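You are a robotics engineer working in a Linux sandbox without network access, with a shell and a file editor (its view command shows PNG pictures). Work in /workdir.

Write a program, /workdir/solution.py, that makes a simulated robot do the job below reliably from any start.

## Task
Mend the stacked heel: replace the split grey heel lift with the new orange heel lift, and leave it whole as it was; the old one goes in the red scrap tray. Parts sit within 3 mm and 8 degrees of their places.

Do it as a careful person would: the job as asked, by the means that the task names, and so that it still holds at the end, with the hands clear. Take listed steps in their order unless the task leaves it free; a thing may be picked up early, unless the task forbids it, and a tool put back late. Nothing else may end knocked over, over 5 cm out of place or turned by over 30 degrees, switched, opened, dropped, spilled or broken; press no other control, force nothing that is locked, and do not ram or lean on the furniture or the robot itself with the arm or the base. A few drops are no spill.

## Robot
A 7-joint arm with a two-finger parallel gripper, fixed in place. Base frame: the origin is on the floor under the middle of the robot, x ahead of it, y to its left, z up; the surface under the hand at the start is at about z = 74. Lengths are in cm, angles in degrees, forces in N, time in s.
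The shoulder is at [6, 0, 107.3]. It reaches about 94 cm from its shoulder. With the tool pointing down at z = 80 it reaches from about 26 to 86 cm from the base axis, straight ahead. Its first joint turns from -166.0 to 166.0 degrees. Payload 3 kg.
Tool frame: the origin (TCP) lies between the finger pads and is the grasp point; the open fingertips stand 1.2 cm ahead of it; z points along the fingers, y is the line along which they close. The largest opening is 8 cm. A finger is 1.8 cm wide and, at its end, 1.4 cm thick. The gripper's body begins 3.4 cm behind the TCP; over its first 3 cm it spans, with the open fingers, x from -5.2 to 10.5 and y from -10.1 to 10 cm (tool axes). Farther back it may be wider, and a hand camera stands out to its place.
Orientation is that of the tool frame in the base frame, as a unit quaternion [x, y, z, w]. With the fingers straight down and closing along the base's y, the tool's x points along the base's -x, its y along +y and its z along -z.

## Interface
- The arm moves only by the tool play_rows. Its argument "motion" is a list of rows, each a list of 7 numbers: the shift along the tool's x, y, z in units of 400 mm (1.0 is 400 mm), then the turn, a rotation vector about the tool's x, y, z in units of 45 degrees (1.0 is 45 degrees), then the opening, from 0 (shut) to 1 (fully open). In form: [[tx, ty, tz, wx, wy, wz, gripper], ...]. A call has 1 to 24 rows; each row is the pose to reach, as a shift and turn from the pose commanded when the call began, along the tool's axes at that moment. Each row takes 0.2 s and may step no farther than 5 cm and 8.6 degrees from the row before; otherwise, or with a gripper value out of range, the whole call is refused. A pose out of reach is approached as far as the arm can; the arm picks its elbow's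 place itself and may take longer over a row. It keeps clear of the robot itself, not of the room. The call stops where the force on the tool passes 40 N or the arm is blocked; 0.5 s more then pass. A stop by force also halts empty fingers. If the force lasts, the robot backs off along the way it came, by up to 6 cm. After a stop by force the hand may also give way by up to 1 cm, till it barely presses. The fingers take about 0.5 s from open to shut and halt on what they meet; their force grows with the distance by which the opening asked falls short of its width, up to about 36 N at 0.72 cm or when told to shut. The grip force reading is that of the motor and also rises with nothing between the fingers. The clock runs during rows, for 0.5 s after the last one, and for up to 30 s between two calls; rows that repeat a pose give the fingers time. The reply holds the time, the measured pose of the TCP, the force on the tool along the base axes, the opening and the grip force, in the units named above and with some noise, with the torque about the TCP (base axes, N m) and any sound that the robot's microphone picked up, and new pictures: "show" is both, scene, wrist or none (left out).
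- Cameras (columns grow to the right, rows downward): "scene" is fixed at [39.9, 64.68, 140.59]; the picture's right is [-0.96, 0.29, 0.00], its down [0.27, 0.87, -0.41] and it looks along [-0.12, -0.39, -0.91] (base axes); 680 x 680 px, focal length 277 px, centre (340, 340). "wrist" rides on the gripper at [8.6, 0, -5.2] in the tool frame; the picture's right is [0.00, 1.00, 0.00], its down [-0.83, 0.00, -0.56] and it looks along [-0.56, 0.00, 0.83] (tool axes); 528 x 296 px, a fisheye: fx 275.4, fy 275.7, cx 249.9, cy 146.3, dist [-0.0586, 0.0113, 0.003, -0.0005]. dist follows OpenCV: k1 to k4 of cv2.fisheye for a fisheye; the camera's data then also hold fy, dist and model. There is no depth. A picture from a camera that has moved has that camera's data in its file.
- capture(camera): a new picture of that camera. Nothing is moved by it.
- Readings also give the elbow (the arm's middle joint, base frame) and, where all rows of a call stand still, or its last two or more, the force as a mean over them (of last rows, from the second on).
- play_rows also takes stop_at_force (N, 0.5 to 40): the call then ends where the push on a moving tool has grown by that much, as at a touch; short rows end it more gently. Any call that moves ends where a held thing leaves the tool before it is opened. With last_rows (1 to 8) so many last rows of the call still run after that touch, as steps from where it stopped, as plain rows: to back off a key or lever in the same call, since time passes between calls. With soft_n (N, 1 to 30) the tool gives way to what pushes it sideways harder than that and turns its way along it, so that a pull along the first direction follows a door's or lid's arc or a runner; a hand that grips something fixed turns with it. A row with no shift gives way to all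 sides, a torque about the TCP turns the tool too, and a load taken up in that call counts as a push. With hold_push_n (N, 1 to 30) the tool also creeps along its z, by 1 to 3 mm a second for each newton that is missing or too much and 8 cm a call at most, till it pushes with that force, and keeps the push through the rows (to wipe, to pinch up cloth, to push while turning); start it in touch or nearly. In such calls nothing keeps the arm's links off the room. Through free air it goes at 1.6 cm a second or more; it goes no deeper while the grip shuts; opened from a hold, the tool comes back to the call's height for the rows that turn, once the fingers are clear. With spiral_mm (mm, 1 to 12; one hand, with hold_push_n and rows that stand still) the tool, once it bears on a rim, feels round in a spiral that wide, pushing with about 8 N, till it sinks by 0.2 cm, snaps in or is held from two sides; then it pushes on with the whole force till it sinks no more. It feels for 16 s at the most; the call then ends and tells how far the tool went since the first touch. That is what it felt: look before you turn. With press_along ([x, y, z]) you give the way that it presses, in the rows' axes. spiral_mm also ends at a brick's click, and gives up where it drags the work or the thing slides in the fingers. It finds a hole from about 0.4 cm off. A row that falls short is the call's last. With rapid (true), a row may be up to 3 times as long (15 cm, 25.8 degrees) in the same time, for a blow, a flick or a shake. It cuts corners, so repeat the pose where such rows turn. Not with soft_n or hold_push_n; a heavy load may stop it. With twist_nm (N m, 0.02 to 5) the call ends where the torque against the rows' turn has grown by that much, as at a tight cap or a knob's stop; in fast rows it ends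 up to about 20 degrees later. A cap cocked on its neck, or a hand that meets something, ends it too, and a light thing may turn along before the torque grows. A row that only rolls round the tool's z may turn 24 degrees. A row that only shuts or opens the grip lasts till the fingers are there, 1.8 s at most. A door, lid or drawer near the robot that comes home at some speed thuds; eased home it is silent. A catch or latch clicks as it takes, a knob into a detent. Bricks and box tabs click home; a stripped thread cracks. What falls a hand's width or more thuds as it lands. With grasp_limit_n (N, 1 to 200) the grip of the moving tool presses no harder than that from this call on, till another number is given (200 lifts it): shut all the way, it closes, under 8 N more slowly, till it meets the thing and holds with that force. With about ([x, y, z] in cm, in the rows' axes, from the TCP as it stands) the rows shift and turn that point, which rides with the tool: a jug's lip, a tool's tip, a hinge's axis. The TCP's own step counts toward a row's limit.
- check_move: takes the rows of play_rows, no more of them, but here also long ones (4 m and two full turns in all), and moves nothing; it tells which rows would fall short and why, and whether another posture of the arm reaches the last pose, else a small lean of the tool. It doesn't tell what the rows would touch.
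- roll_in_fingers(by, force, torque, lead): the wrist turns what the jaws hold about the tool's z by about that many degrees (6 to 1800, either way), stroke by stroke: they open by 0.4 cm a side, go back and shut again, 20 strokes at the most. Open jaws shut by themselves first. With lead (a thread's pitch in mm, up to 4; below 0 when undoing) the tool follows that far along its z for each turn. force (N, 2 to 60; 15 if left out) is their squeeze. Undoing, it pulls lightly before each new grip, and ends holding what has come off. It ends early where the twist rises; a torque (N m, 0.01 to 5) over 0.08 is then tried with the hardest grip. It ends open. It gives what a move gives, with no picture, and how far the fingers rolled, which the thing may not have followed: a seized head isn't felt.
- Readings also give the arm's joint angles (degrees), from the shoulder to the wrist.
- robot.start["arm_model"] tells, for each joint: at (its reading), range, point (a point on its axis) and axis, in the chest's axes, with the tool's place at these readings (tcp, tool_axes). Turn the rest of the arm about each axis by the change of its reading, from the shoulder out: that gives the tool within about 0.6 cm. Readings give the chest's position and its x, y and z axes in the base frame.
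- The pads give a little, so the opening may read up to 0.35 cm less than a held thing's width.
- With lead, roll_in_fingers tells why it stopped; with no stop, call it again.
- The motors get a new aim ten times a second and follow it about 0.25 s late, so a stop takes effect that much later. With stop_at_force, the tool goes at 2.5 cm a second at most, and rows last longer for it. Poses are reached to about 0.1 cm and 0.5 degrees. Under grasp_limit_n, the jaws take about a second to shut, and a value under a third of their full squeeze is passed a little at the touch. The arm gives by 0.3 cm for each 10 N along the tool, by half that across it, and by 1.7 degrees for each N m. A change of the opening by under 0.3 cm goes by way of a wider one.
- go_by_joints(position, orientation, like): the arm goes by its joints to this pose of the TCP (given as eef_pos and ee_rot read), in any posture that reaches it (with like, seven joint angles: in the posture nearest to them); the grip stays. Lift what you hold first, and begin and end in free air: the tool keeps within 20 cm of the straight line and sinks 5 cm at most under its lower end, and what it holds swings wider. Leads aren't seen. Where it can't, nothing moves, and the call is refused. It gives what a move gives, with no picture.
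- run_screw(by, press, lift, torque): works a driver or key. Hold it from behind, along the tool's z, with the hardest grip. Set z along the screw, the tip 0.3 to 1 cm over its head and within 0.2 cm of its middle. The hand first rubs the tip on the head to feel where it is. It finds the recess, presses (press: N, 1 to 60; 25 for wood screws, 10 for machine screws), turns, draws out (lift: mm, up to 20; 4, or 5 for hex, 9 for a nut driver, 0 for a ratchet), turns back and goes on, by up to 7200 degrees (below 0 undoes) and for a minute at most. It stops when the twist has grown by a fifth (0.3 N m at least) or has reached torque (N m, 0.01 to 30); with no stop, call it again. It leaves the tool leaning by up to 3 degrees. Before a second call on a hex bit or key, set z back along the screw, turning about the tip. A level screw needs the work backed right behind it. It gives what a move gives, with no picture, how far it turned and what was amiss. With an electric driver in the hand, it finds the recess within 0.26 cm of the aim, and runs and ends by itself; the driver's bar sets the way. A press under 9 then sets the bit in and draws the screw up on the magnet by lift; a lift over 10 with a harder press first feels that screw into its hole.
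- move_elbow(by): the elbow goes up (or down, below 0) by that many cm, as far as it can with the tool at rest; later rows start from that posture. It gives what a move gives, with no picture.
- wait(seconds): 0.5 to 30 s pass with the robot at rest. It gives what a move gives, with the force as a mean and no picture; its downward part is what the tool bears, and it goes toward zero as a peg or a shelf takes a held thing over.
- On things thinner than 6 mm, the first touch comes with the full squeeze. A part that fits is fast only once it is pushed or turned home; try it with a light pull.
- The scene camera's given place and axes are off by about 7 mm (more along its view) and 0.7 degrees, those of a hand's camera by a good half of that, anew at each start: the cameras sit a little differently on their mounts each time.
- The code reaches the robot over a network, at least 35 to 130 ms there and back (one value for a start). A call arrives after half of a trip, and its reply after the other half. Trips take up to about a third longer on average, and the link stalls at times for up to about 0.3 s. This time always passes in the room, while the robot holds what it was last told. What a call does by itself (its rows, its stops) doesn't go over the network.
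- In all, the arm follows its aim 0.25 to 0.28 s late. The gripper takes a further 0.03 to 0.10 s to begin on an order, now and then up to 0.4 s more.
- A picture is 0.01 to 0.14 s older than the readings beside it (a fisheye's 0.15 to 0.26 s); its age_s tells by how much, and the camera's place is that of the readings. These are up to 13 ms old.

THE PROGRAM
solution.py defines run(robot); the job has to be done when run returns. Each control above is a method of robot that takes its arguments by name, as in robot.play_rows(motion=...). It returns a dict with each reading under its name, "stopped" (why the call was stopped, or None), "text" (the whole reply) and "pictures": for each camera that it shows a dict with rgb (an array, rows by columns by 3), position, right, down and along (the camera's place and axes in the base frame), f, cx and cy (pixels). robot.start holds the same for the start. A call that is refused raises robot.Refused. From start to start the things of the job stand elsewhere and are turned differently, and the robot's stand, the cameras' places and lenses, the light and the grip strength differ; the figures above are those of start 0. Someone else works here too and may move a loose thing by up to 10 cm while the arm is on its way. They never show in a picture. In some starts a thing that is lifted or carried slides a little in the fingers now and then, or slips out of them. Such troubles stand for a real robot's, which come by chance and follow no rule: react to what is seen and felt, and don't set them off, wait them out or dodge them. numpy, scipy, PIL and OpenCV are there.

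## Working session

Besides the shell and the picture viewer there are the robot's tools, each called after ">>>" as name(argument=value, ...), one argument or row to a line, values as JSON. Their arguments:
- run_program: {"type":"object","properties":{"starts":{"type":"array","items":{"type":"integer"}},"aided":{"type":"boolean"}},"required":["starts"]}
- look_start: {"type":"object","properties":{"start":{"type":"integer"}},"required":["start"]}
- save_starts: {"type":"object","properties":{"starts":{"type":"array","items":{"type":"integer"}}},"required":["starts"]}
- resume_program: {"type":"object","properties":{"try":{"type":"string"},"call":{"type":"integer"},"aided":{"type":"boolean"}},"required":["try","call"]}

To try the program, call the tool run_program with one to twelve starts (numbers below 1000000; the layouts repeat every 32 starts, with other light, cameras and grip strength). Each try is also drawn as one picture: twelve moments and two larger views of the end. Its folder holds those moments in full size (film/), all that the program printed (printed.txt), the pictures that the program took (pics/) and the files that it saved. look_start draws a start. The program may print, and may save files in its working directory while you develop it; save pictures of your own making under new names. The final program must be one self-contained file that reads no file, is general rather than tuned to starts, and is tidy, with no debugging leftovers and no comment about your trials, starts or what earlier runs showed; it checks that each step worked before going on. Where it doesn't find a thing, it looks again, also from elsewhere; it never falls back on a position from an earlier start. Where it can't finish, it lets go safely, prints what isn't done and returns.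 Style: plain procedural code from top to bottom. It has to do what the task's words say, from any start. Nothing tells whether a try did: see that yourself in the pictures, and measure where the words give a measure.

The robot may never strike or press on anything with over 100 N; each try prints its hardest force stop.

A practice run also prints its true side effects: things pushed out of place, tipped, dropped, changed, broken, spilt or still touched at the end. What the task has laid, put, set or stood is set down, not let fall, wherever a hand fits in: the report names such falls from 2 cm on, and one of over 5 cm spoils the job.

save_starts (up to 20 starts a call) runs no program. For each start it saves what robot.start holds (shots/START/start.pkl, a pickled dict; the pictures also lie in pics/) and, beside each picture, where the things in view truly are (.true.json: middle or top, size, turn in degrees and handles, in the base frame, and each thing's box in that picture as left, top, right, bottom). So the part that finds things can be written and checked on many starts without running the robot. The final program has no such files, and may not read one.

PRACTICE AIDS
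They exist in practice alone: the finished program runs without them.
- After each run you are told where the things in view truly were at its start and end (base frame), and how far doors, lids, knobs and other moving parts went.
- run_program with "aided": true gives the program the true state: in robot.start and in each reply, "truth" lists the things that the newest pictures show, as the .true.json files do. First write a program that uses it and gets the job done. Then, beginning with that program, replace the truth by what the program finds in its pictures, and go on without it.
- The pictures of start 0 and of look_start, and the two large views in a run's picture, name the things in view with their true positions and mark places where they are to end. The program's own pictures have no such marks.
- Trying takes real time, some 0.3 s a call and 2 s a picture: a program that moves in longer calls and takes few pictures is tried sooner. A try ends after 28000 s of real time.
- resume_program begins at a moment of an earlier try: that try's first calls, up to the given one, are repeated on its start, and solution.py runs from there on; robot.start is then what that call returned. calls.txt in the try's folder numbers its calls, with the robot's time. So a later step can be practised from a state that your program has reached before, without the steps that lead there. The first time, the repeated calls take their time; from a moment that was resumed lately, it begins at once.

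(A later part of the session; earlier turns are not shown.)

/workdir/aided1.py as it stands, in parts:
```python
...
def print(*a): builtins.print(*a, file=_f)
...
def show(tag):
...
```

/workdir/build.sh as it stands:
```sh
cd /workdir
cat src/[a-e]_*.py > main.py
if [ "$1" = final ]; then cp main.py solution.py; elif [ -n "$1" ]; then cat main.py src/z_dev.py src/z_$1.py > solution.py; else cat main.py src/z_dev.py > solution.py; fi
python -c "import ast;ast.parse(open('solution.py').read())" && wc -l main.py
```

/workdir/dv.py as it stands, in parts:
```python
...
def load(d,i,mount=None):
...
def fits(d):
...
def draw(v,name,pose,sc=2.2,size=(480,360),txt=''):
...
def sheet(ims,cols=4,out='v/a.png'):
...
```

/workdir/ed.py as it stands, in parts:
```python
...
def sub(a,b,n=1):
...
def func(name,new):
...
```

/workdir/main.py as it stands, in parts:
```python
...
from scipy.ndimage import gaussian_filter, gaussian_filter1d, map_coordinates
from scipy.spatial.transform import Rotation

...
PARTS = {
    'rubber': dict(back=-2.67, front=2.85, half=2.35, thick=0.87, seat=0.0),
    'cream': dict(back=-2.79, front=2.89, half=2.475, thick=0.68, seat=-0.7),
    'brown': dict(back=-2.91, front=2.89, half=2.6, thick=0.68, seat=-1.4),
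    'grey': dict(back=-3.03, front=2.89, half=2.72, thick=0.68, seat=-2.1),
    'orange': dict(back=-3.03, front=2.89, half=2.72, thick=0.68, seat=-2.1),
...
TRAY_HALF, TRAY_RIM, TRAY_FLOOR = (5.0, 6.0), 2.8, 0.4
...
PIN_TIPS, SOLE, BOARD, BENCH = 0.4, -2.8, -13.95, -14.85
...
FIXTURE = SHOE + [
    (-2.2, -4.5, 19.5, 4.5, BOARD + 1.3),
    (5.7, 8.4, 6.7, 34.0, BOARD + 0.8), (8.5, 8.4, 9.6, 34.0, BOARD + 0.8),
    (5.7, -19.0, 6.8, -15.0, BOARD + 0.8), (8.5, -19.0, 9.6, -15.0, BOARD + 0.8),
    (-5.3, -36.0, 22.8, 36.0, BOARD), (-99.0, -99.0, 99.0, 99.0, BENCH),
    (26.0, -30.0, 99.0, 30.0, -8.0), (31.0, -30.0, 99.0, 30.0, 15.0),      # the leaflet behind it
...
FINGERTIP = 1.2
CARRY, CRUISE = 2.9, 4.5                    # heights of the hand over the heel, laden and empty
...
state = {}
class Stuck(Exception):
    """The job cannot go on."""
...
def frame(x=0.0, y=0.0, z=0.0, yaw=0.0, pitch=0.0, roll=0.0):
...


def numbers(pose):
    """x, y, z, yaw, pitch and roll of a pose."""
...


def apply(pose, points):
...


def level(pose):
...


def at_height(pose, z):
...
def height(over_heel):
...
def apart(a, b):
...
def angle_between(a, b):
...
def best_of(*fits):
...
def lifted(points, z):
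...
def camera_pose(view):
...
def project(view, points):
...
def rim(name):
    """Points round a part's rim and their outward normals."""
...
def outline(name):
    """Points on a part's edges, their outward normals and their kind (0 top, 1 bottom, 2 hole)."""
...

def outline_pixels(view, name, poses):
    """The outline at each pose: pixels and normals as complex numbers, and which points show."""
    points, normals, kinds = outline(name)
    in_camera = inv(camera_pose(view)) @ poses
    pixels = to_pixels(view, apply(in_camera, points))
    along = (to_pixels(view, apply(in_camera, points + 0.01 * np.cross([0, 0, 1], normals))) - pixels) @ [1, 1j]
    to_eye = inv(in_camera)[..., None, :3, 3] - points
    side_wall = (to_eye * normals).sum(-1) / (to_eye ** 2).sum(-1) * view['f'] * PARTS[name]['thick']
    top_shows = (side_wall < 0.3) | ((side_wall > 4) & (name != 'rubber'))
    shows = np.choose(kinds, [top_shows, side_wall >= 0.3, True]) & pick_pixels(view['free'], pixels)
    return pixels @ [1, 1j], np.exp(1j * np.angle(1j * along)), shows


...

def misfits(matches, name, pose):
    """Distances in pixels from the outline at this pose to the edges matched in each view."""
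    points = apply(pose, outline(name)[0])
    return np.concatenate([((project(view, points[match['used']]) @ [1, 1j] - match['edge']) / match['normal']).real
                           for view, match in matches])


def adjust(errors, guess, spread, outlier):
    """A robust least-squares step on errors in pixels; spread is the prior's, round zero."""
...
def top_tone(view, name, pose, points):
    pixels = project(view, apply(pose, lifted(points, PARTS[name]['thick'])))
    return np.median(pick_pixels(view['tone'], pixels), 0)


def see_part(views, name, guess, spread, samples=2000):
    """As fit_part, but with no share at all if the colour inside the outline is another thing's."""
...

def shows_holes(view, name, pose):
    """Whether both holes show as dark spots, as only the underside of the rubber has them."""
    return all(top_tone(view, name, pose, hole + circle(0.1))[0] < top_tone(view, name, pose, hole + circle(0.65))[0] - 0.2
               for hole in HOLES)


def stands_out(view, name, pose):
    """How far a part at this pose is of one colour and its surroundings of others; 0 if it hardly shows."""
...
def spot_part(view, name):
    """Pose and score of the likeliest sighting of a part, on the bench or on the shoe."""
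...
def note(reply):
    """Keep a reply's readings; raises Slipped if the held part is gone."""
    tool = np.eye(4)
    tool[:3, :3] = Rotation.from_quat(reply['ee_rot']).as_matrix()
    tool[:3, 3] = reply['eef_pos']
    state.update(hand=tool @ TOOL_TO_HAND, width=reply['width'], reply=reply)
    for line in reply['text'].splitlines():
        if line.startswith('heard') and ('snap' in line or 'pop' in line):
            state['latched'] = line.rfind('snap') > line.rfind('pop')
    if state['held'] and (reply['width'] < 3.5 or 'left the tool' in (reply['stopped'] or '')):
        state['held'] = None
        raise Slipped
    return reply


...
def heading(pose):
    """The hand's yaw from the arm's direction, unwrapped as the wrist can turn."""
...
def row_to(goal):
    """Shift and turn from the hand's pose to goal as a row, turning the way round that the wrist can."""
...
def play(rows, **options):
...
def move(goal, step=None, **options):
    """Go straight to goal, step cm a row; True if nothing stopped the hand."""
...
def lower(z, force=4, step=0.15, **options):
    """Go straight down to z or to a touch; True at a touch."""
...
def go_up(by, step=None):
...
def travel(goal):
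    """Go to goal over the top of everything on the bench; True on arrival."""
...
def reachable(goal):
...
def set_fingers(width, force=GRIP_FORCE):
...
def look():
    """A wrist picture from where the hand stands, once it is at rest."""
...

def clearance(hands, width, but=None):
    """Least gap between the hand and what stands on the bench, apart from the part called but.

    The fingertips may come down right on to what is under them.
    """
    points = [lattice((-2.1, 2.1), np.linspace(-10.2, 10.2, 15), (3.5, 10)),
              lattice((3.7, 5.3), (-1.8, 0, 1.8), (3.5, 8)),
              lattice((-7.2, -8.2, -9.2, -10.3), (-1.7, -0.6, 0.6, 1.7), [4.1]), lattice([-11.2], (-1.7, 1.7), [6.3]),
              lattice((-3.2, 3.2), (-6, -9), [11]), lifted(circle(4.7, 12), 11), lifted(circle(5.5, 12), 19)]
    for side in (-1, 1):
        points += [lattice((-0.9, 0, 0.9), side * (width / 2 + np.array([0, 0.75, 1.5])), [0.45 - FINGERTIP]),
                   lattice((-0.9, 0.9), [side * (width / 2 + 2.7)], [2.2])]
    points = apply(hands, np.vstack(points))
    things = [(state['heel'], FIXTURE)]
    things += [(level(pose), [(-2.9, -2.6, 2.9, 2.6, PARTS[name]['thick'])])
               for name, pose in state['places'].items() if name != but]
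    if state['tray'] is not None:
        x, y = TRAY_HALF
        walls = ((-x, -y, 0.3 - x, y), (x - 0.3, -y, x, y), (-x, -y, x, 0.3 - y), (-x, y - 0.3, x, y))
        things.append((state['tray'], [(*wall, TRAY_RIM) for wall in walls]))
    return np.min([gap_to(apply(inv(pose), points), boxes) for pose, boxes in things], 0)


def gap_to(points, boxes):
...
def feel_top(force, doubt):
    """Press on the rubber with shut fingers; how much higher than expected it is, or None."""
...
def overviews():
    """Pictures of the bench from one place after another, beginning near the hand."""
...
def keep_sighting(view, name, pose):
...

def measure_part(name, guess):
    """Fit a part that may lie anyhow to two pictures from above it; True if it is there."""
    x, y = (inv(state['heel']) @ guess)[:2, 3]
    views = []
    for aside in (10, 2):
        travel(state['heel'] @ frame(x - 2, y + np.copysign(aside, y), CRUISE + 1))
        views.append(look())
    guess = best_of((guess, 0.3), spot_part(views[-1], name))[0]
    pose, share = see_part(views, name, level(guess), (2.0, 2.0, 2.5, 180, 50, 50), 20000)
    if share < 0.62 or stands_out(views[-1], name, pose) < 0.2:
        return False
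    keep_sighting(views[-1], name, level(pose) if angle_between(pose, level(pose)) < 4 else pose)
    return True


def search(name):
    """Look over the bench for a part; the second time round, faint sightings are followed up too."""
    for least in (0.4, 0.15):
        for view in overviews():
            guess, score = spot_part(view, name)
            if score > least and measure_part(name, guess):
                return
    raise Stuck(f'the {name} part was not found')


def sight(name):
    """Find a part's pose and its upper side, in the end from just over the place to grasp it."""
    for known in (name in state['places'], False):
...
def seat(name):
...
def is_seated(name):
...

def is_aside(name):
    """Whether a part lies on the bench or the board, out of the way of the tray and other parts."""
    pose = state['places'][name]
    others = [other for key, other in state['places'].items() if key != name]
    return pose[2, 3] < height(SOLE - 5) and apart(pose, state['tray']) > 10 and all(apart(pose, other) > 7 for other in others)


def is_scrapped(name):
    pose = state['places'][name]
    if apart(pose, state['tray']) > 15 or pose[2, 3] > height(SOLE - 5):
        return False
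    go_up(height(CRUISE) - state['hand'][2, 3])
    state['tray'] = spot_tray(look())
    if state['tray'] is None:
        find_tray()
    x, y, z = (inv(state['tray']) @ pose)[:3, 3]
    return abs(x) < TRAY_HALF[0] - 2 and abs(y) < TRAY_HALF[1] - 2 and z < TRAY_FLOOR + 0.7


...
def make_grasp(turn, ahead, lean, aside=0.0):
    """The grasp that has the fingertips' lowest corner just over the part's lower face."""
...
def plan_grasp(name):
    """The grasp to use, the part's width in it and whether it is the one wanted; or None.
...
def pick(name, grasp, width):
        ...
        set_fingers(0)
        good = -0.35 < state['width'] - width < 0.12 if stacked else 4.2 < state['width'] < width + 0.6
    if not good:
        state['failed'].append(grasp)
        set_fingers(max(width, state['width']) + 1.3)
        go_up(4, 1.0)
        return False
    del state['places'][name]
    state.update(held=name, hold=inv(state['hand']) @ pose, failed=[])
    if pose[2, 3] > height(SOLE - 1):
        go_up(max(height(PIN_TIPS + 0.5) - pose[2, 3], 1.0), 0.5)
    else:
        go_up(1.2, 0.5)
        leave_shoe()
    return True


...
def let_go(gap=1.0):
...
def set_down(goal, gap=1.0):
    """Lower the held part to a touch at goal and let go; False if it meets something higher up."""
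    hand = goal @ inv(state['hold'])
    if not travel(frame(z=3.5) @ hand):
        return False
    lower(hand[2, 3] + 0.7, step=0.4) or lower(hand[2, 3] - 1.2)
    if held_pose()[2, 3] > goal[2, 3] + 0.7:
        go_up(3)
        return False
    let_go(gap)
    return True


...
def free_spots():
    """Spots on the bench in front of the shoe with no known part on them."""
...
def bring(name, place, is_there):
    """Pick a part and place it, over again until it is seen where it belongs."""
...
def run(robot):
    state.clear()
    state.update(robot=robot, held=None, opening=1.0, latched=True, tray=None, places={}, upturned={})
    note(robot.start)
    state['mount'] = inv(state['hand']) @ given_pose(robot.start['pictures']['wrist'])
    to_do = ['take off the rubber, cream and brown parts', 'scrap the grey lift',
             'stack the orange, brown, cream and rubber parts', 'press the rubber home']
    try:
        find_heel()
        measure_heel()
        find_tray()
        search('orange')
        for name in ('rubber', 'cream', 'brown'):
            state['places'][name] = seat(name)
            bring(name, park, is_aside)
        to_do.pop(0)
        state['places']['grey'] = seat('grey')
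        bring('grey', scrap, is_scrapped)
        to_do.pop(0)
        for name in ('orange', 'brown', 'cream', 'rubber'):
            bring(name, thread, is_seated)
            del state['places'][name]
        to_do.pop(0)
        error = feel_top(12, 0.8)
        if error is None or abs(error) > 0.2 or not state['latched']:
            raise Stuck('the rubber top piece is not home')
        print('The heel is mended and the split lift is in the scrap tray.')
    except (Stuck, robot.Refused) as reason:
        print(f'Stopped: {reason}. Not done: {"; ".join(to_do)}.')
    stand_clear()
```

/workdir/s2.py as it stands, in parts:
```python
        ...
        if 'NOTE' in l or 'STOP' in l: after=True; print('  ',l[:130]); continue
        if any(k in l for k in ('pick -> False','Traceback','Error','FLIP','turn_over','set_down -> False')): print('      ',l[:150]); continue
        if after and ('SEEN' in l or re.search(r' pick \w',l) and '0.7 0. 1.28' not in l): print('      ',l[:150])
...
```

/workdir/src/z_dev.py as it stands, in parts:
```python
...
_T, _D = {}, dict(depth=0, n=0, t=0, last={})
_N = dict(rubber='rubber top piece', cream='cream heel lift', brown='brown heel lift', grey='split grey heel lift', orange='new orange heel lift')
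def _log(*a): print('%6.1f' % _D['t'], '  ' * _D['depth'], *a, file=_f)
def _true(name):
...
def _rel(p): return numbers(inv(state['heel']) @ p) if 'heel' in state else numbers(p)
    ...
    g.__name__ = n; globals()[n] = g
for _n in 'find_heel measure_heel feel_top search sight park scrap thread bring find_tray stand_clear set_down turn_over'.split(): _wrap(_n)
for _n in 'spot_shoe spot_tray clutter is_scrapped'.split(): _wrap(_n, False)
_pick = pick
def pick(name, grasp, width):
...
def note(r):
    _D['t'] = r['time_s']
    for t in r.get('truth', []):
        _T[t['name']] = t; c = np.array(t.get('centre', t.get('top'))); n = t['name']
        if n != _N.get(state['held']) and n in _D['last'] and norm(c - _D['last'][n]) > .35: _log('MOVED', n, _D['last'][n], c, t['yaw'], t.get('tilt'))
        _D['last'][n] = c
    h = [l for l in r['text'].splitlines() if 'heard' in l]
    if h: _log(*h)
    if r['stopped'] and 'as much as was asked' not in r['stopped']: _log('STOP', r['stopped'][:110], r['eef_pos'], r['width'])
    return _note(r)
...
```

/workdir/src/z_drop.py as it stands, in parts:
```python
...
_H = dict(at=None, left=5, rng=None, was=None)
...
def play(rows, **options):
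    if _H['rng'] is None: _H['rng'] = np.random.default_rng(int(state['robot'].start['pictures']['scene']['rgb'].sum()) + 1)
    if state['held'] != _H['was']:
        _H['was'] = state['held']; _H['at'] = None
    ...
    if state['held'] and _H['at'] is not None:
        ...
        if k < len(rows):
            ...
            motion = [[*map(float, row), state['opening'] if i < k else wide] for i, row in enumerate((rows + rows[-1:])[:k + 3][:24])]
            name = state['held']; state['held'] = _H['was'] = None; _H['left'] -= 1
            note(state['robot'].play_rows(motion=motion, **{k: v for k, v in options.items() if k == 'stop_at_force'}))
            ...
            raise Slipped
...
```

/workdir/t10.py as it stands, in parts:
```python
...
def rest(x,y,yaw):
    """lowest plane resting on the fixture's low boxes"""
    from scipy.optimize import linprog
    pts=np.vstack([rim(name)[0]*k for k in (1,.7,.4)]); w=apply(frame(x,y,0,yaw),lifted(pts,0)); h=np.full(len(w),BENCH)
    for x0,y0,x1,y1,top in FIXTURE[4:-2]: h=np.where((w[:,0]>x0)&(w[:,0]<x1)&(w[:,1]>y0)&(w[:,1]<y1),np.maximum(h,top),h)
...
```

```bash
cd /workdir && for d in runs/0{10,11,12,14,15,16}_*; do [ -f $d/log.txt ] && awk -v d=$d '/bring/{b=$3" "$4} /left the tool/{print d, b, $1, $(NF-3),$(NF-2),$(NF-1),$NF}' $d/log.txt; done
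```

```text
runs/010_start13 orange thread 215.6 [80.12, 17.08, 91.76] 0.52
runs/010_start13 orange thread 274.2 [63.95, 3.82, 76.69] 0.22
runs/010_start25 rubber park 60.7 [32.82, 51.96, 91.83] 0.55
runs/012_start6 brown thread 264.2 [27.6, 54.51, 89.54] 0.82
runs/012_start8 brown park 143.2 [30.96, 51.19, 79.01] 1.09
runs/012_start8 cream thread 315.1 [24.0, 58.05, 92.01] 1.29
runs/012_start9 cream park 104.7 [24.24, 43.8, 84.12] 0.0
runs/014_start10 brown park 215.2 [33.94, 67.89, 91.14] 1.56
runs/014_start11 rubber thread 464.1 [39.13, 36.97, 76.88] 0.0
runs/014_start11 rubber thread 558.3 [39.9, 30.8, 80.84] 0.01
runs/014_start11 rubber thread 682.7 [42.64, 27.75, 84.54] 0.0
runs/014_start11 rubber thread 710.1 [40.63, 28.04, 76.47] 0.01
runs/014_start11 rubber thread 748.6 [38.25, 29.02, 81.39] 0.0
runs/014_start17 rubber park 70.4 [38.29, 43.76, 91.69] 1.06
runs/014_start17 brown thread 324.6 [37.89, 57.54, 91.65] 1.52
runs/014_start17 cream thread 468.7 [25.22, 58.26, 91.78] 1.28
runs/014_start17 cream thread 496.6 [35.01, 59.68, 91.95] 1.28
runs/014_start28 rubber thread 416.4 [35.45, 46.56, 92.26] 1.0
runs/014_start31 rubber park 69.0 [31.38, 38.3, 91.86] 1.2
runs/014_start9 rubber park 73.6 [38.27, 29.88, 91.75] 0.0
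runs/014_start9 cream thread 567.9 [23.84, 43.71, 86.74] 0.0
runs/016_start11 rubber park 85.8 [38.59, 31.48, 91.95] 0.03
runs/016_start17 rubber park 95.1 [38.19, 43.95, 78.91] 1.09
runs/016_start2 brown thread 454.4 [31.46, 49.68, 79.77] 2.76
runs/016_start2 cream thread 594.4 [26.07, 58.2, 91.9] 0.28
runs/016_start2 rubber thread 773.1 [34.6, 40.14, 91.81] 0.05
```

```bash
cd /workdir && cat ed.py && cp -r src src_v3 && cat > /tmp/e.py <<'EOF'
from ed import *
sub('from scipy.spatial.transform import Rotation', 'from scipy.optimize import linprog\nfrom scipy.spatial.transform import Rotation')
sub('''def outline_pixels(view, name, poses):
    """The outline at each pose: pixels and normals as complex numbers, and which points show."""
    points, normals, kinds = outline(name)
    in_camera = inv(camera_pose(view)) @ poses
''','''def facing(view, name, poses):
    """The same poses, turned over where the camera sees the lower face; both faces have one outline."""
    thick = PARTS[name]['thick']
    below = (inv(poses) @ camera_pose(view))[..., 2, 3] < thick / 2
    return np.where(below[..., None, None], poses @ frame(z=thick, roll=180), poses)


def outline_pixels(view, name, poses):
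    """The outline at each pose: pixels and normals as complex numbers, and which points show."""
    points, normals, kinds = outline(name)
    in_camera = inv(camera_pose(view)) @ facing(view, name, poses)
''')
func('misfits','''def misfits(matches, name, pose):
    """Distances in pixels from the outline at this pose to the edges matched in each view."""
    points, distances = outline(name)[0], []
    for view, match in matches:
        pixels = project(view, apply(facing(view, name, pose), points[match['used']])) @ [1, 1j]
        distances.append(((pixels - match['edge']) / match['normal']).real)
    return np.concatenate(distances)
''')
sub("pixels = project(view, apply(pose, lifted(points, PARTS[name]['thick'])))","pixels = project(view, apply(facing(view, name, pose), lifted(points, PARTS[name]['thick'])))")
sub('''def shows_holes(''','''def see_standing(views, name, guess):
    """Best fit of a part that stands on its edge near guess, and its share."""
    stands = [frame(*guess[:2, 3], height(BENCH + 3), yaw, 90) for yaw in range(0, 180, 30)]
    return best_of(*(see_part(views, name, stand, (1.2, 3.0, 3.0, 180, 17, 17), 8000) for stand in stands))


def shows_holes(''')
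EOF
PYTHONPATH=. python /tmp/e.py && sh build.sh && cat > t11.py <<'EOF'
from dv import *
import time,warnings
d='runs/016_start11'; ims=[]
for f in fits(d):
    if len(f['views'])==2 and f['name']=='rubber':
        vs=[load(d,i) for i in f['views']]; t0=time.time()
        p,s=see_standing(vs,'rubber',f['guess']); h=inv(state['heel'])
        c=(h@p)[:3,3]; n=(h@p)[:3,2]
        print(f['views'],'flat %.2f'%f['share'],'stand %.2f'%s,c,n,'true',(h@f['true'])[:3,3],'guess',(h@f['guess'])[:3,3],'%.1fs'%(time.time()-t0),shows_holes(vs[-1],'rubber',p))
        ims+=[draw(v,'rubber',p,txt='%.2f'%s,size=(360,280)) for v in vs]
sheet(ims[:12])
EOF
python t11.py
```

```text
import glob
def sub(a,b,n=1):
    hits=[(f,open(f).read()) for f in sorted(glob.glob('/workdir/src/*.py')) if 'z_dev' not in f]
    hits=[(f,s) for f,s in hits if a in s]
    assert sum(s.count(a) for f,s in hits)==n,(a,[(f,s.count(a)) for f,s in hits])
    for f,s in hits: open(f,'w').write(s.replace(a,b))
def func(name,new):
    import re
    for f in sorted(glob.glob('/workdir/src/[a-e]*.py')):
        s=open(f).read(); i=s.find('def '+name+'(')
        if i<0: continue
        m=re.search(r'\n\n\n(?=\S)|\n*\Z',s[i:]); j=i+m.start()
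        open(f,'w').write(s[:i]+new.strip('\n')+s[j:] if new else s[:i]+s[i+m.end():]); return
    raise KeyError(name)
1057 main.py
[31, 32] flat 0.54 stand 1.00 [-13.1   25.41 -12.55] [0.96 0.3  0.  ] true [-12.69  25.52 -12.94] guess [-11.66  25.33 -13.76] 15.8s True
[37, 38] flat 0.57 stand 0.75 [-13.05  25.43 -12.6 ] [0.97 0.25 0.02] true [-12.69  25.52 -12.94] guess [-11.84  26.28 -13.98] 15.0s False
[41, 42] flat 0.35 stand 1.00 [-13.08  25.4  -12.54] [0.96 0.3  0.  ] true [-12.69  25.52 -12.94] guess [-12.21  28.75 -14.78] 16.8s True
[45, 46] flat 0.25 stand 0.00 [ 14.29  -2.04 -12.52] [ 0.87 -0.43 -0.25] true [-12.69  25.52 -12.94] guess [ 16.83  -1.68 -13.17] 15.3s False
```

View /workdir/v/a.png

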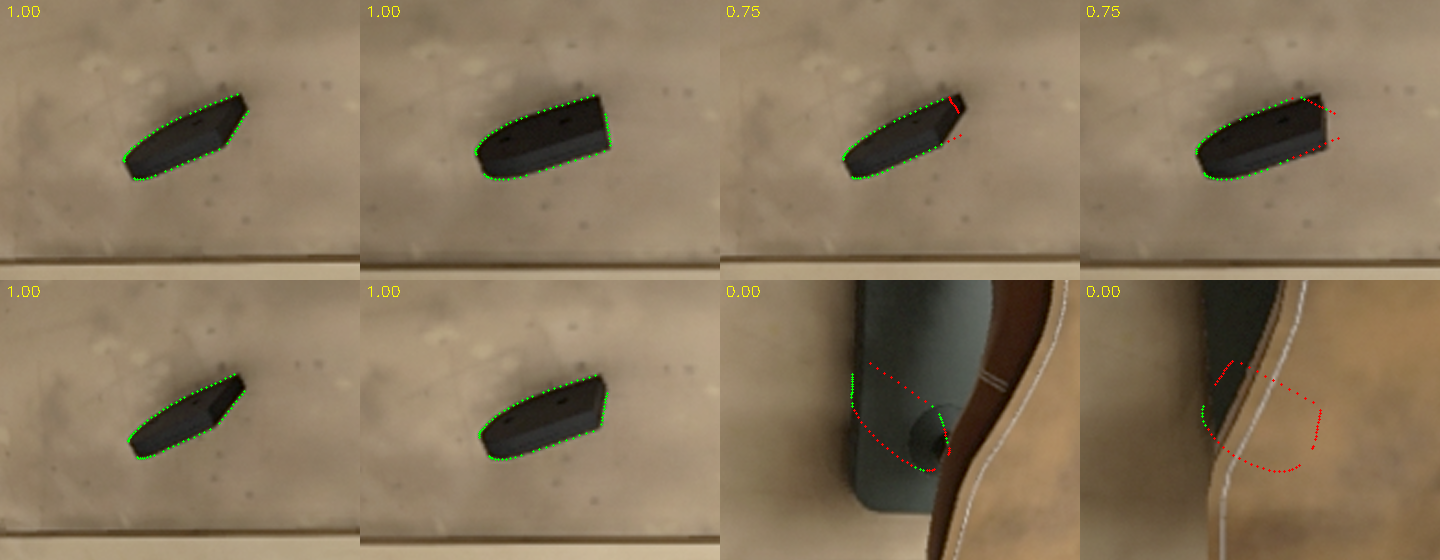

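```bash
cd /workdir && cat > /tmp/e.py <<'EOF'
from ed import *
sub("(1.2, 3.0, 3.0, 180, 17, 17), 8000)","(1.2, 3.0, 3.0, 180, 17, 17), 6000)")
sub('''    points = apply(hands, np.vstack(points))
    things = [(state['heel'], FIXTURE)]
    things += [(level(pose), [(-2.9, -2.6, 2.9, 2.6, PARTS[name]['thick'])])
               for name, pose in state['places'].items() if name != but]
    if state['tray'] is not None:
        x, y = TRAY_HALF
        walls = ((-x, -y, 0.3 - x, y), (x - 0.3, -y, x, y), (-x, -y, x, 0.3 - y), (-x, y - 0.3, x, y))
        things.append((state['tray'], [(*wall, TRAY_RIM) for wall in walls]))
    return np.min([gap_to(apply(inv(pose), points), boxes) for pose, boxes in things], 0)
''','''    points = apply(hands, np.vstack(points))
    return np.min([gap_to(apply(inv(pose), points), boxes) for pose, boxes in known_things(but)], 0)
''')
sub('''def clearance(hands''','''def known_things(but):
    """What stands on the bench, apart from the part called but, as frames with their boxes."""
    things = [(state['heel'], FIXTURE)]
    things += [(level(pose), [(-2.9, -2.6, 2.9, 2.6, PARTS[name]['thick'])])
               for name, pose in state['places'].items() if name != but]
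    if state['tray'] is not None:
        x, y = TRAY_HALF
        walls = ((-x, -y, 0.3 - x, y), (x - 0.3, -y, x, y), (-x, -y, x, 0.3 - y), (-x, y - 0.3, x, y))
        things.append((state['tray'], [(-x, -y, x, y, TRAY_FLOOR)] + [(*wall, TRAY_RIM) for wall in walls]))
    return things


def clearance(hands''')
func('measure_part','''def resting_pose(name, pose):
    """The pose in which a part would come to rest there, on its seat or on what is known to be under it."""
    flat = level(pose)
    if pose[2, 3] > height(SOLE - 5):
        return at_height(flat, seat(name)[2, 3]) if apart(pose, seat(name)) < 0.5 else pose
    points = np.vstack([rim(name)[0] * scale for scale in (0.9, 0.7, 0.5, 0.3)])
    floor = np.full(len(points), height(BENCH))
    for origin, boxes in known_things(name):
        x, y, _ = apply(inv(origin) @ flat, lifted(points, 0)).T
        for x0, y0, x1, y1, top in boxes:
            under = (x0 < x) & (x < x1) & (y0 < y) & (y < y1) & (origin[2, 3] + top < pose[2, 3] + 1.8)
            floor[under] = np.maximum(floor[under], origin[2, 3] + top)
    *slopes, z = linprog([0, 0, 1], -lifted(points, 1), -floor, bounds=(None, None)).x
    pitch, roll = np.degrees(np.arctan(slopes)) * [-1, 1]
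    return at_height(flat, z) @ frame(0, 0, 0, 0, pitch, roll)


def measure_part(name, guess):
    """Fit a part that may lie anyhow to two pictures from above it; True if it is there."""
    x, y = (inv(state['heel']) @ guess)[:2, 3]
    views = []
    for aside in (10, 2):
        travel(state['heel'] @ frame(x - 2, y + np.copysign(aside, y), CRUISE + 1))
        views.append(look())
    guess = best_of((guess, 0.3), spot_part(views[-1], name))[0]
    pose, share = see_part(views, name, level(guess), (2.0, 2.0, 2.5, 180, 50, 50), 20000)
    if share < 0.75:
        standing, better = see_standing(views, name, guess)
        if better > max(share + 0.1, 0.7):
            keep_sighting(views[-1], name, facing(views[-1], name, standing))
            return True
    if share < 0.62 or stands_out(views[-1], name, pose) < 0.2:
        return False
    rest = resting_pose(name, pose)
    is_near = angle_between(rest, pose) < 12 and abs(rest[2, 3] - pose[2, 3]) < 0.7
    keep_sighting(views[-1], name, rest if is_near else pose)
    return True


def topple(name):
    """Push a standing part over with shut fingers, if there is room so that its upper face comes up."""
    pose = state['places'].pop(name)
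    face = frame(*pose[:2, 3], pose[2, 3] + 0.8 + FINGERTIP, np.degrees(np.arctan2(pose[1, 2], pose[0, 2])))
    for side in (-1, 1) if state['upturned'][name] else (1, -1):
        strokes = [np.array([face @ frame(side * x, yaw=yaw) for x in (3.2, -0.5)]) for yaw in (0, 90, 180, 270)]
        for start, end in sorted(strokes, key=lambda stroke: abs(heading(stroke[0]) - heading(state['hand']))):
            if clearance(np.array([start, end]), 0).min() > 0.5 and reachable(start) and travel(frame(z=4) @ start):
                set_fingers(0)
                if not lower(start[2, 3], step=0.4):
                    move(end, 0.3, stop_at_force=8)
                go_up(4, 1.0)
                set_fingers(8)
                return
    raise Stuck(f'the {name} part stands where the hand cannot tip it over')
''')
func('search','''def search(name):
    """Look over the bench for a part; after the first round, faint sightings are followed up too."""
    for least in (0.4, 0.15, 0.15):
        for view in overviews():
            guess, score = spot_part(view, name)
            if score > least and measure_part(name, guess):
                if state['places'][name][2, 2] > 0.5:
                    return
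                topple(name)
                break
    raise Stuck(f'the {name} part was not found')
''')
sub('''        go_up(3)
        return False
    let_go(gap)
''','''        go_up(3)
        return False
    go_up(0.1)
    let_go(gap)
''')
EOF
PYTHONPATH=. python /tmp/e.py && sh build.sh && cat > t12.py <<'EOF'
from dv import *
import warnings; warnings.simplefilter('ignore')
for d in sorted(glob.glob('runs/016*')):
  for f in fits(d):
    if len(f['views'])==2 and f['share']>.62 and f['true'] is not None:
        r=pickle.load(open(f"{d}/v{f['view']:03d}.pkl",'rb')); state.update(heel=r['heel'],tray=r['tray'],places=r['places'])
        p=f['pose']; n=f['name']; q=resting_pose(n,p); h=inv(state['heel'])
        near=angle_between(q,p)<12 and abs(q[2,3]-p[2,3])<.7
        if n=='orange' and abs(numbers(h@p)[0]-8)<.3 and near and angle_between(q,level(q))<1 and abs(q[2,3]-f['true'][2,3])<.15: continue
        t=min(f['tilt'],180-f['tilt'])
        print(d[9:],f['view'],n,'%.2f'%f['share'],numbers(h@p)[:3],'tilt true %d fit %.0f rest %.0f'%(t,angle_between(p,level(p)),angle_between(q,level(q))),'dz fit %.2f rest %.2f'%(p[2,3]-f['true'][2,3],q[2,3]-f['true'][2,3]),'' if near else 'KEEP', '<<<' if abs(angle_between(q if near else p,level(p))-t)>3 else '')
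EOF
python t12.py
```

```text
1107 main.py
start10 20 cream 0.84 [-11.38   6.52 -14.83] tilt true 0 fit 7 rest 0 dz fit 0.11 rest 0.09  
start10 25 brown 0.67 [ 0.03  0.   -1.48] tilt true 0 fit 1 rest 0 dz fit 0.06 rest 0.14  
start10 29 brown 0.87 [ 0.03 -0.08 -1.47] tilt true 0 fit 0 rest 0 dz fit 0.07 rest 0.14  
start10 33 brown 0.97 [ -1.82  13.   -13.86] tilt true 0 fit 1 rest 0 dz fit 0.18 rest 0.09  
start10 38 grey 0.90 [-0.08 -0.08 -2.12] tilt true 0 fit 0 rest 0 dz fit 0.12 rest 0.14  
start10 55 cream 0.85 [-11.37   6.52 -14.82] tilt true 0 fit 6 rest 0 dz fit 0.12 rest 0.09  
start14 17 rubber 1.00 [-11.79  -8.56 -14.81] tilt true 0 fit 2 rest 0 dz fit 0.12 rest 0.08  
start14 22 cream 0.83 [-13.85  10.08 -14.59] tilt true 0 fit 7 rest 0 dz fit 0.32 rest 0.06  
start14 28 brown 0.89 [-13.74  -0.26 -14.77] tilt true 0 fit 1 rest 0 dz fit 0.14 rest 0.06  
start14 33 grey 0.86 [ -0.79  -9.74 -13.94] tilt true 0 fit 1 rest 0 dz fit 0.07 rest 0.06  
start14 37 grey 0.85 [ -1.09  -9.43 -13.94] tilt true 0 fit 1 rest 0 dz fit 0.07 rest 0.06  
start14 57 cream 0.84 [-13.87  10.12 -14.55] tilt true 0 fit 8 rest 0 dz fit 0.36 rest 0.06  
start17 18 rubber 1.00 [-14.13 -10.16 -14.74] tilt true 0 fit 2 rest 0 dz fit 0.21 rest 0.10  
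start17 36 brown 0.93 [-13.88   0.11 -14.76] tilt true 0 fit 1 rest 0 dz fit 0.17 rest 0.08  
start17 40 brown 0.93 [-13.94   0.53 -14.82] tilt true 0 fit 1 rest 0 dz fit 0.11 rest 0.08  
start17 45 brown 0.71 [-0.05  0.07 -1.43] tilt true 0 fit 1 rest 0 dz fit 0.10 rest 0.13  
start17 50 cream 0.87 [-13.93   9.95 -14.75] tilt true 0 fit 5 rest 0 dz fit 0.18 rest 0.08  
start17 54 cream 0.84 [-13.66   9.73 -14.52] tilt true 0 fit 6 rest 0 dz fit 0.41 rest 0.08  
start19 20 cream 0.79 [-10.29   6.97 -14.56] tilt true 0 fit 8 rest 0 dz fit 0.38 rest 0.09  
start19 25 brown 0.91 [ -4.92   6.97 -13.98] tilt true 0 fit 1 rest 1 dz fit 0.06 rest 0.13  
start19 29 brown 0.94 [ -4.94   7.28 -14.09] tilt true 0 fit 1 rest 1 dz fit -0.05 rest 0.13  
start19 36 grey 0.74 [-0.05 -0.02 -2.21] tilt true 0 fit 2 rest 0 dz fit 0.03 rest 0.14  
start19 40 grey 0.88 [-0.15 -0.07 -2.1 ] tilt true 0 fit 0 rest 0 dz fit 0.14 rest 0.14  
start19 54 cream 0.78 [-10.34   7.02 -14.51] tilt true 0 fit 8 rest 0 dz fit 0.43 rest 0.09  
start2 17 rubber 0.93 [-0.05 -0.    0.15] tilt true 0 fit 0 rest 0 dz fit 0.10 rest -0.05  
start2 22 rubber 0.99 [-14.11 -10.05 -14.77] tilt true 0 fit 2 rest 0 dz fit 0.18 rest 0.10  
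start2 27 cream 0.89 [-11.28  13.94 -14.79] tilt true 0 fit 4 rest 0 dz fit 0.14 rest 0.08  
start2 32 brown 0.84 [ -8.13  -1.49 -14.64] tilt true 0 fit 6 rest 0 dz fit 0.29 rest 0.08  
start2 41 orange 0.78 [  7.6  -16.84 -13.06] tilt true 0 fit 2 rest 0 dz fit 0.17 rest 0.08  
start2 48 brown 0.82 [ -8.09  -1.47 -14.74] tilt true 0 fit 7 rest 0 dz fit 0.19 rest 0.08  
start2 52 brown 0.85 [ -8.27  -1.84 -14.88] tilt true 0 fit 1 rest 0 dz fit 0.05 rest 0.08  
start2 61 cream 0.84 [-10.01  11.71 -14.61] tilt true 0 fit 7 rest 0 dz fit 0.32 rest 0.08  
start2 66 cream 0.84 [-12.56  11.69 -14.65] tilt true 0 fit 7 rest 0 dz fit 0.28 rest 0.08  
start2 75 rubber 0.91 [-14.46 -10.01 -14.85] tilt true 0 fit 2 rest 0 dz fit 0.10 rest 0.10  
start23 24 brown 0.88 [-14.11  -0.04 -14.63] tilt true 0 fit 2 rest 0 dz fit 0.31 rest 0.09  
start23 29 grey 0.90 [-0.03 -0.03 -2.12] tilt true 0 fit 1 rest 0 dz fit 0.12 rest 0.14  
start23 41 orange 0.90 [  4.48  -9.58 -13.99] tilt true 0 fit 1 rest 0 dz fit 0.05 rest 0.09  
start23 47 orange 0.75 [-13.61  20.39 -14.64] tilt true 0 fit 8 rest 0 dz fit 0.30 rest 0.09  
start26 17 rubber 0.96 [ -4.72  -5.53 -14.04] tilt true 0 fit 1 rest 0 dz fit -0.00 rest 0.09  
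start26 22 cream 0.87 [-11.35  -8.25 -14.66] tilt true 0 fit 7 rest 0 dz fit 0.26 rest 0.07  
start26 37 brown 0.94 [-14.01   9.99 -14.87] tilt true 0 fit 1 rest 0 dz fit 0.05 rest 0.07  
start26 41 brown 0.90 [ -2.64   7.21 -14.01] tilt true 0 fit 1 rest 0 dz fit 0.01 rest 0.07  
start26 46 brown 0.94 [-14.11   9.94 -14.94] tilt true 0 fit 1 rest 0 dz fit -0.02 rest 0.07  
start26 53 cream 0.88 [-11.19  -8.18 -14.94] tilt true 0 fit 6 rest 0 dz fit -0.02 rest 0.07  
start26 64 rubber 0.97 [ -9.61  -4.23 -14.81] tilt true 0 fit 4 rest 0 dz fit 0.13 rest 0.09  
start29 31 orange 0.91 [-0.02 -0.32 -0.14] tilt true 24 fit 25 rest 0 dz fit 0.08 rest -1.88 KEEP 
start29 42 brown 0.94 [-0.02 -0.02 -1.42] tilt true 0 fit 0 rest 0 dz fit 0.10 rest 0.12  
start29 50 rubber 1.00 [-13.71  -9.87 -14.9 ] tilt true 0 fit 1 rest 0 dz fit 0.04 rest 0.09  
start31 18 rubber 0.95 [-14.   -10.01 -14.68] tilt true 0 fit 3 rest 0 dz fit 0.28 rest 0.11  
start31 23 cream 0.98 [-0.06 -0.01 -0.68] tilt true 0 fit 1 rest 0 dz fit 0.16 rest 0.14  
start31 31 cream 0.84 [-27.76  38.76 -14.7 ] tilt true 0 fit 8 rest 0 dz fit 0.24 rest 0.09  
start31 50 cream 0.87 [-30.01  37.92 -14.81] tilt true 0 fit 6 rest 0 dz fit 0.13 rest 0.09  
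start31 54 cream 0.86 [-15.32  12.66 -14.51] tilt true 0 fit 8 rest 0 dz fit 0.43 rest 0.09  
start31 58 cream 0.89 [-15.19  12.7  -15.1 ] tilt true 0 fit 5 rest 0 dz fit -0.16 rest 0.09  
start5 17 rubber 0.95 [ -5.14  -5.29 -13.71] tilt true 19 fit 16 rest 0 dz fit 0.34 rest 0.10 KEEP 
start5 35 brown 0.96 [-14.02   9.97 -14.89] tilt true 0 fit 0 rest 0 dz fit 0.04 rest 0.08  
start5 39 brown 0.93 [-14.05   9.85 -14.94] tilt true 0 fit 0 rest 0 dz fit -0.01 rest 0.08  
start5 49 rubber 0.93 [ -5.1   -5.24 -13.85] tilt true 19 fit 18 rest 0 dz fit 0.20 rest 0.10 KEEP 
start5 53 rubber 0.97 [ -5.48  -5.32 -14.  ] tilt true 16 fit 16 rest 17 dz fit 0.15 rest 0.13  
start5 57 rubber 1.00 [-12.91  -9.71 -14.75] tilt true 0 fit 2 rest 0 dz fit 0.20 rest 0.10  
start8 20 cream 0.83 [ -8.88   6.71 -14.51] tilt true 0 fit 7 rest 0 dz fit 0.43 rest 0.09  
start8 28 grey 0.80 [  8.49 -27.65 -13.28] tilt true 0 fit 7 rest 0 dz fit 0.36 rest 0.09  
start8 34 orange 0.91 [  5.41 -11.33 -13.79] tilt true 0 fit 1 rest 0 dz fit 0.25 rest 0.09  
start8 38 orange 0.81 [ -8.06 -17.41 -14.49] tilt true 0 fit 7 rest 0 dz fit 0.45 rest 0.09  
start8 43 orange 0.78 [ -8.07 -20.82 -14.55] tilt true 0 fit 9 rest 0 dz fit 0.39 rest 0.09  
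start8 48 orange 0.71 [ -8.2  -23.56 -14.47] tilt true 0 fit 11 rest 0 dz fit 0.47 rest 0.09  
start8 53 orange 0.86 [ -8.67 -25.91 -14.83] tilt true 0 fit 2 rest 0 dz fit 0.11 rest 0.09  
start8 57 orange 0.80 [ -8.57 -25.83 -14.82] tilt true 0 fit 2 rest 0 dz fit 0.12 rest 0.09  
start8 67 cream 0.88 [ -8.88   6.69 -14.51] tilt true 0 fit 6 rest 0 dz fit 0.43 rest 0.09  
```

```bash
cd /workdir && cat > /tmp/e.py <<'EOF'
from ed import *
sub('''def is_aside(name):''','''def is_home(name):
    """Whether the rubber is on its seat and, after a firm press, latched and at its old height."""
    if not is_seated(name):
        return False
    error = feel_top(12, 0.8)
    return error is not None and abs(error) < 0.2 and state['latched']


def is_aside(name):''')
sub('''def is_scrapped(name):
''','''def is_scrapped(name):
    """Whether a part lies flat in the tray; if it only fell there, it is to be laid properly if it can be."""
''')
sub('''    return abs(x) < TRAY_HALF[0] - 2 and abs(y) < TRAY_HALF[1] - 2 and z < TRAY_FLOOR + 0.7
''','''    inside = abs(x) < TRAY_HALF[0] - 2 and abs(y) < TRAY_HALF[1] - 2 and z < TRAY_FLOOR + 0.7
    return inside and (not state['fell'] or plan_grasp(name) is None)
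''')
sub("""        state['held'] = None
        raise Slipped
    return reply""","""        state.update(held=None, fell=True)
        raise Slipped
    return reply""")
sub("hold=inv(state['hand']) @ pose, failed=[])","hold=inv(state['hand']) @ pose, failed=[], fell=False)")
sub("held=None, opening=1.0, latched=True,","held=None, fell=False, opening=1.0, latched=True,")
sub('''        for name in ('orange', 'brown', 'cream', 'rubber'):
            bring(name, thread, is_seated)
            del state['places'][name]
        to_do.pop(0)
        error = feel_top(12, 0.8)
        if error is None or abs(error) > 0.2 or not state['latched']:
            raise Stuck('the rubber top piece is not home')
''','''        for name in ('orange', 'brown', 'cream'):
            bring(name, thread, is_seated)
            del state['places'][name]
        to_do.pop(0)
        bring('rubber', thread, is_home)
''')
sub("'stack the orange, brown, cream and rubber parts', 'press the rubber home']","'stack the orange, brown and cream lifts', 'put the rubber on and press it home']")
sub("width=reply['width'], reply=reply)","width=reply['width'])")
sub("name = state['held']; state['held'] = _H['was'] = None;","name = state['held']; state['fell'] = True; state['held'] = _H['was'] = None;")
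s=open('src/z_dev.py').read()
s=s.replace("    _D['t'] = r['time_s']\n","    _D['t'] = r['time_s']; state['reply'] = r\n").replace("set_down turn_over'","set_down turn_over topple is_home'").replace("clutter is_scrapped'","clutter is_scrapped resting_pose'")
open('src/z_dev.py','w').write(s)
EOF
PYTHONPATH=. python /tmp/e.py && cat > src/z_stand.py <<'EOF'


# ---- practice only: stand parked parts on edge, to exercise the recovery
_done = set()
_park = park
def park():
    name = state['held']; _park()
    if name in _done or name == 'grey': return
    _done.add(name)
    rng = np.random.default_rng(int(state['robot'].start['pictures']['scene']['rgb'].sum()) + len(_done))
    sight(name)
    if not pick(name, make_grasp(0, -0.6, -20), 2 * PARTS[name]['half']): return
    lean, pivot = 55, frame(z=-0.85)
    for spot in free_spots():
        for yaw in rng.permutation([90, -90, 135, -45, 60, -70, 110, 20]):
            end = spot @ frame(0, 0, 0, yaw)
            hands = np.array([end @ frame(x, 0, z, 0, pitch) @ inv(pivot) for x, z, pitch in ((-1, 3.6, lean), (0, 3.6, lean))])
            if clearance(hands, 7.5).min() < 0.3 or not all(map(reachable, hands)): continue
            travel(at_height(level(hands[0]), height(CARRY + 1.5)) @ frame(pitch=-20))
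            travel(frame(z=2.0) @ hands[0]); lower(hands[0][2, 3] - 2.0)
            start = level(state['hand'] @ pivot)
            set_fingers(0, 6); state['held'] = None
            play([row_to(start @ frame(x, 0, -.1 * x, 0, lean) @ inv(pivot)) for x in np.linspace(.1, .95, 6)], stop_at_force=15)
            set_fingers(7); go_up(5, 1.0); look()
            _log('NOTE stood', name, _T[_N[name]]['tilt']); state['places'].pop(name, None)
            raise Slipped
_sight = sight
def sight(name):
    _sight(name); t = _true(name)
    if t is not None: _log('SEEN', name, _rel(state['places'][name]), 'err', numbers(inv(t) @ level(state['places'][name]))[:4], 'tilt', _T[_N[name]]['tilt'])
EOF
sed -i "s/'FLIP','turn_over'/'FLIP','topple','turn_over'/" s2.py; sh build.sh stand
```

```text
1117 main.pyTraceback (most recent call last):
  File "/tmp/e.py", line 25, in <module>
    sub("held=None, opening=1.0, latched=True,","held=None, fell=False, opening=1.0, latched=True,")
    ~~~^^^^^^^^^^^^^^^^^^^^^^^^^^^^^^^^^^^^^^^^^^^^^^^^^^^^^^^^^^^^^^^^^^^^^^^^^^^^^^^^^^^^^^^^^^^^^
  File "/workdir/ed.py", line 5, in sub
    assert sum(s.count(a) for f,s in hits)==n,(a,[(f,s.count(a)) for f,s in hits])
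           ^^^^^^^^^^^^^^^^^^^^^^^^^^^^^^^^^^
AssertionError: ('held=None, opening=1.0, latched=True,', [('/workdir/src/e_job.py', 1), ('/workdir/src/z_collect.py', 1), ('/workdir/src/z_p1.py', 1)])
cat: src/z_stand.py: No such file or directory
```

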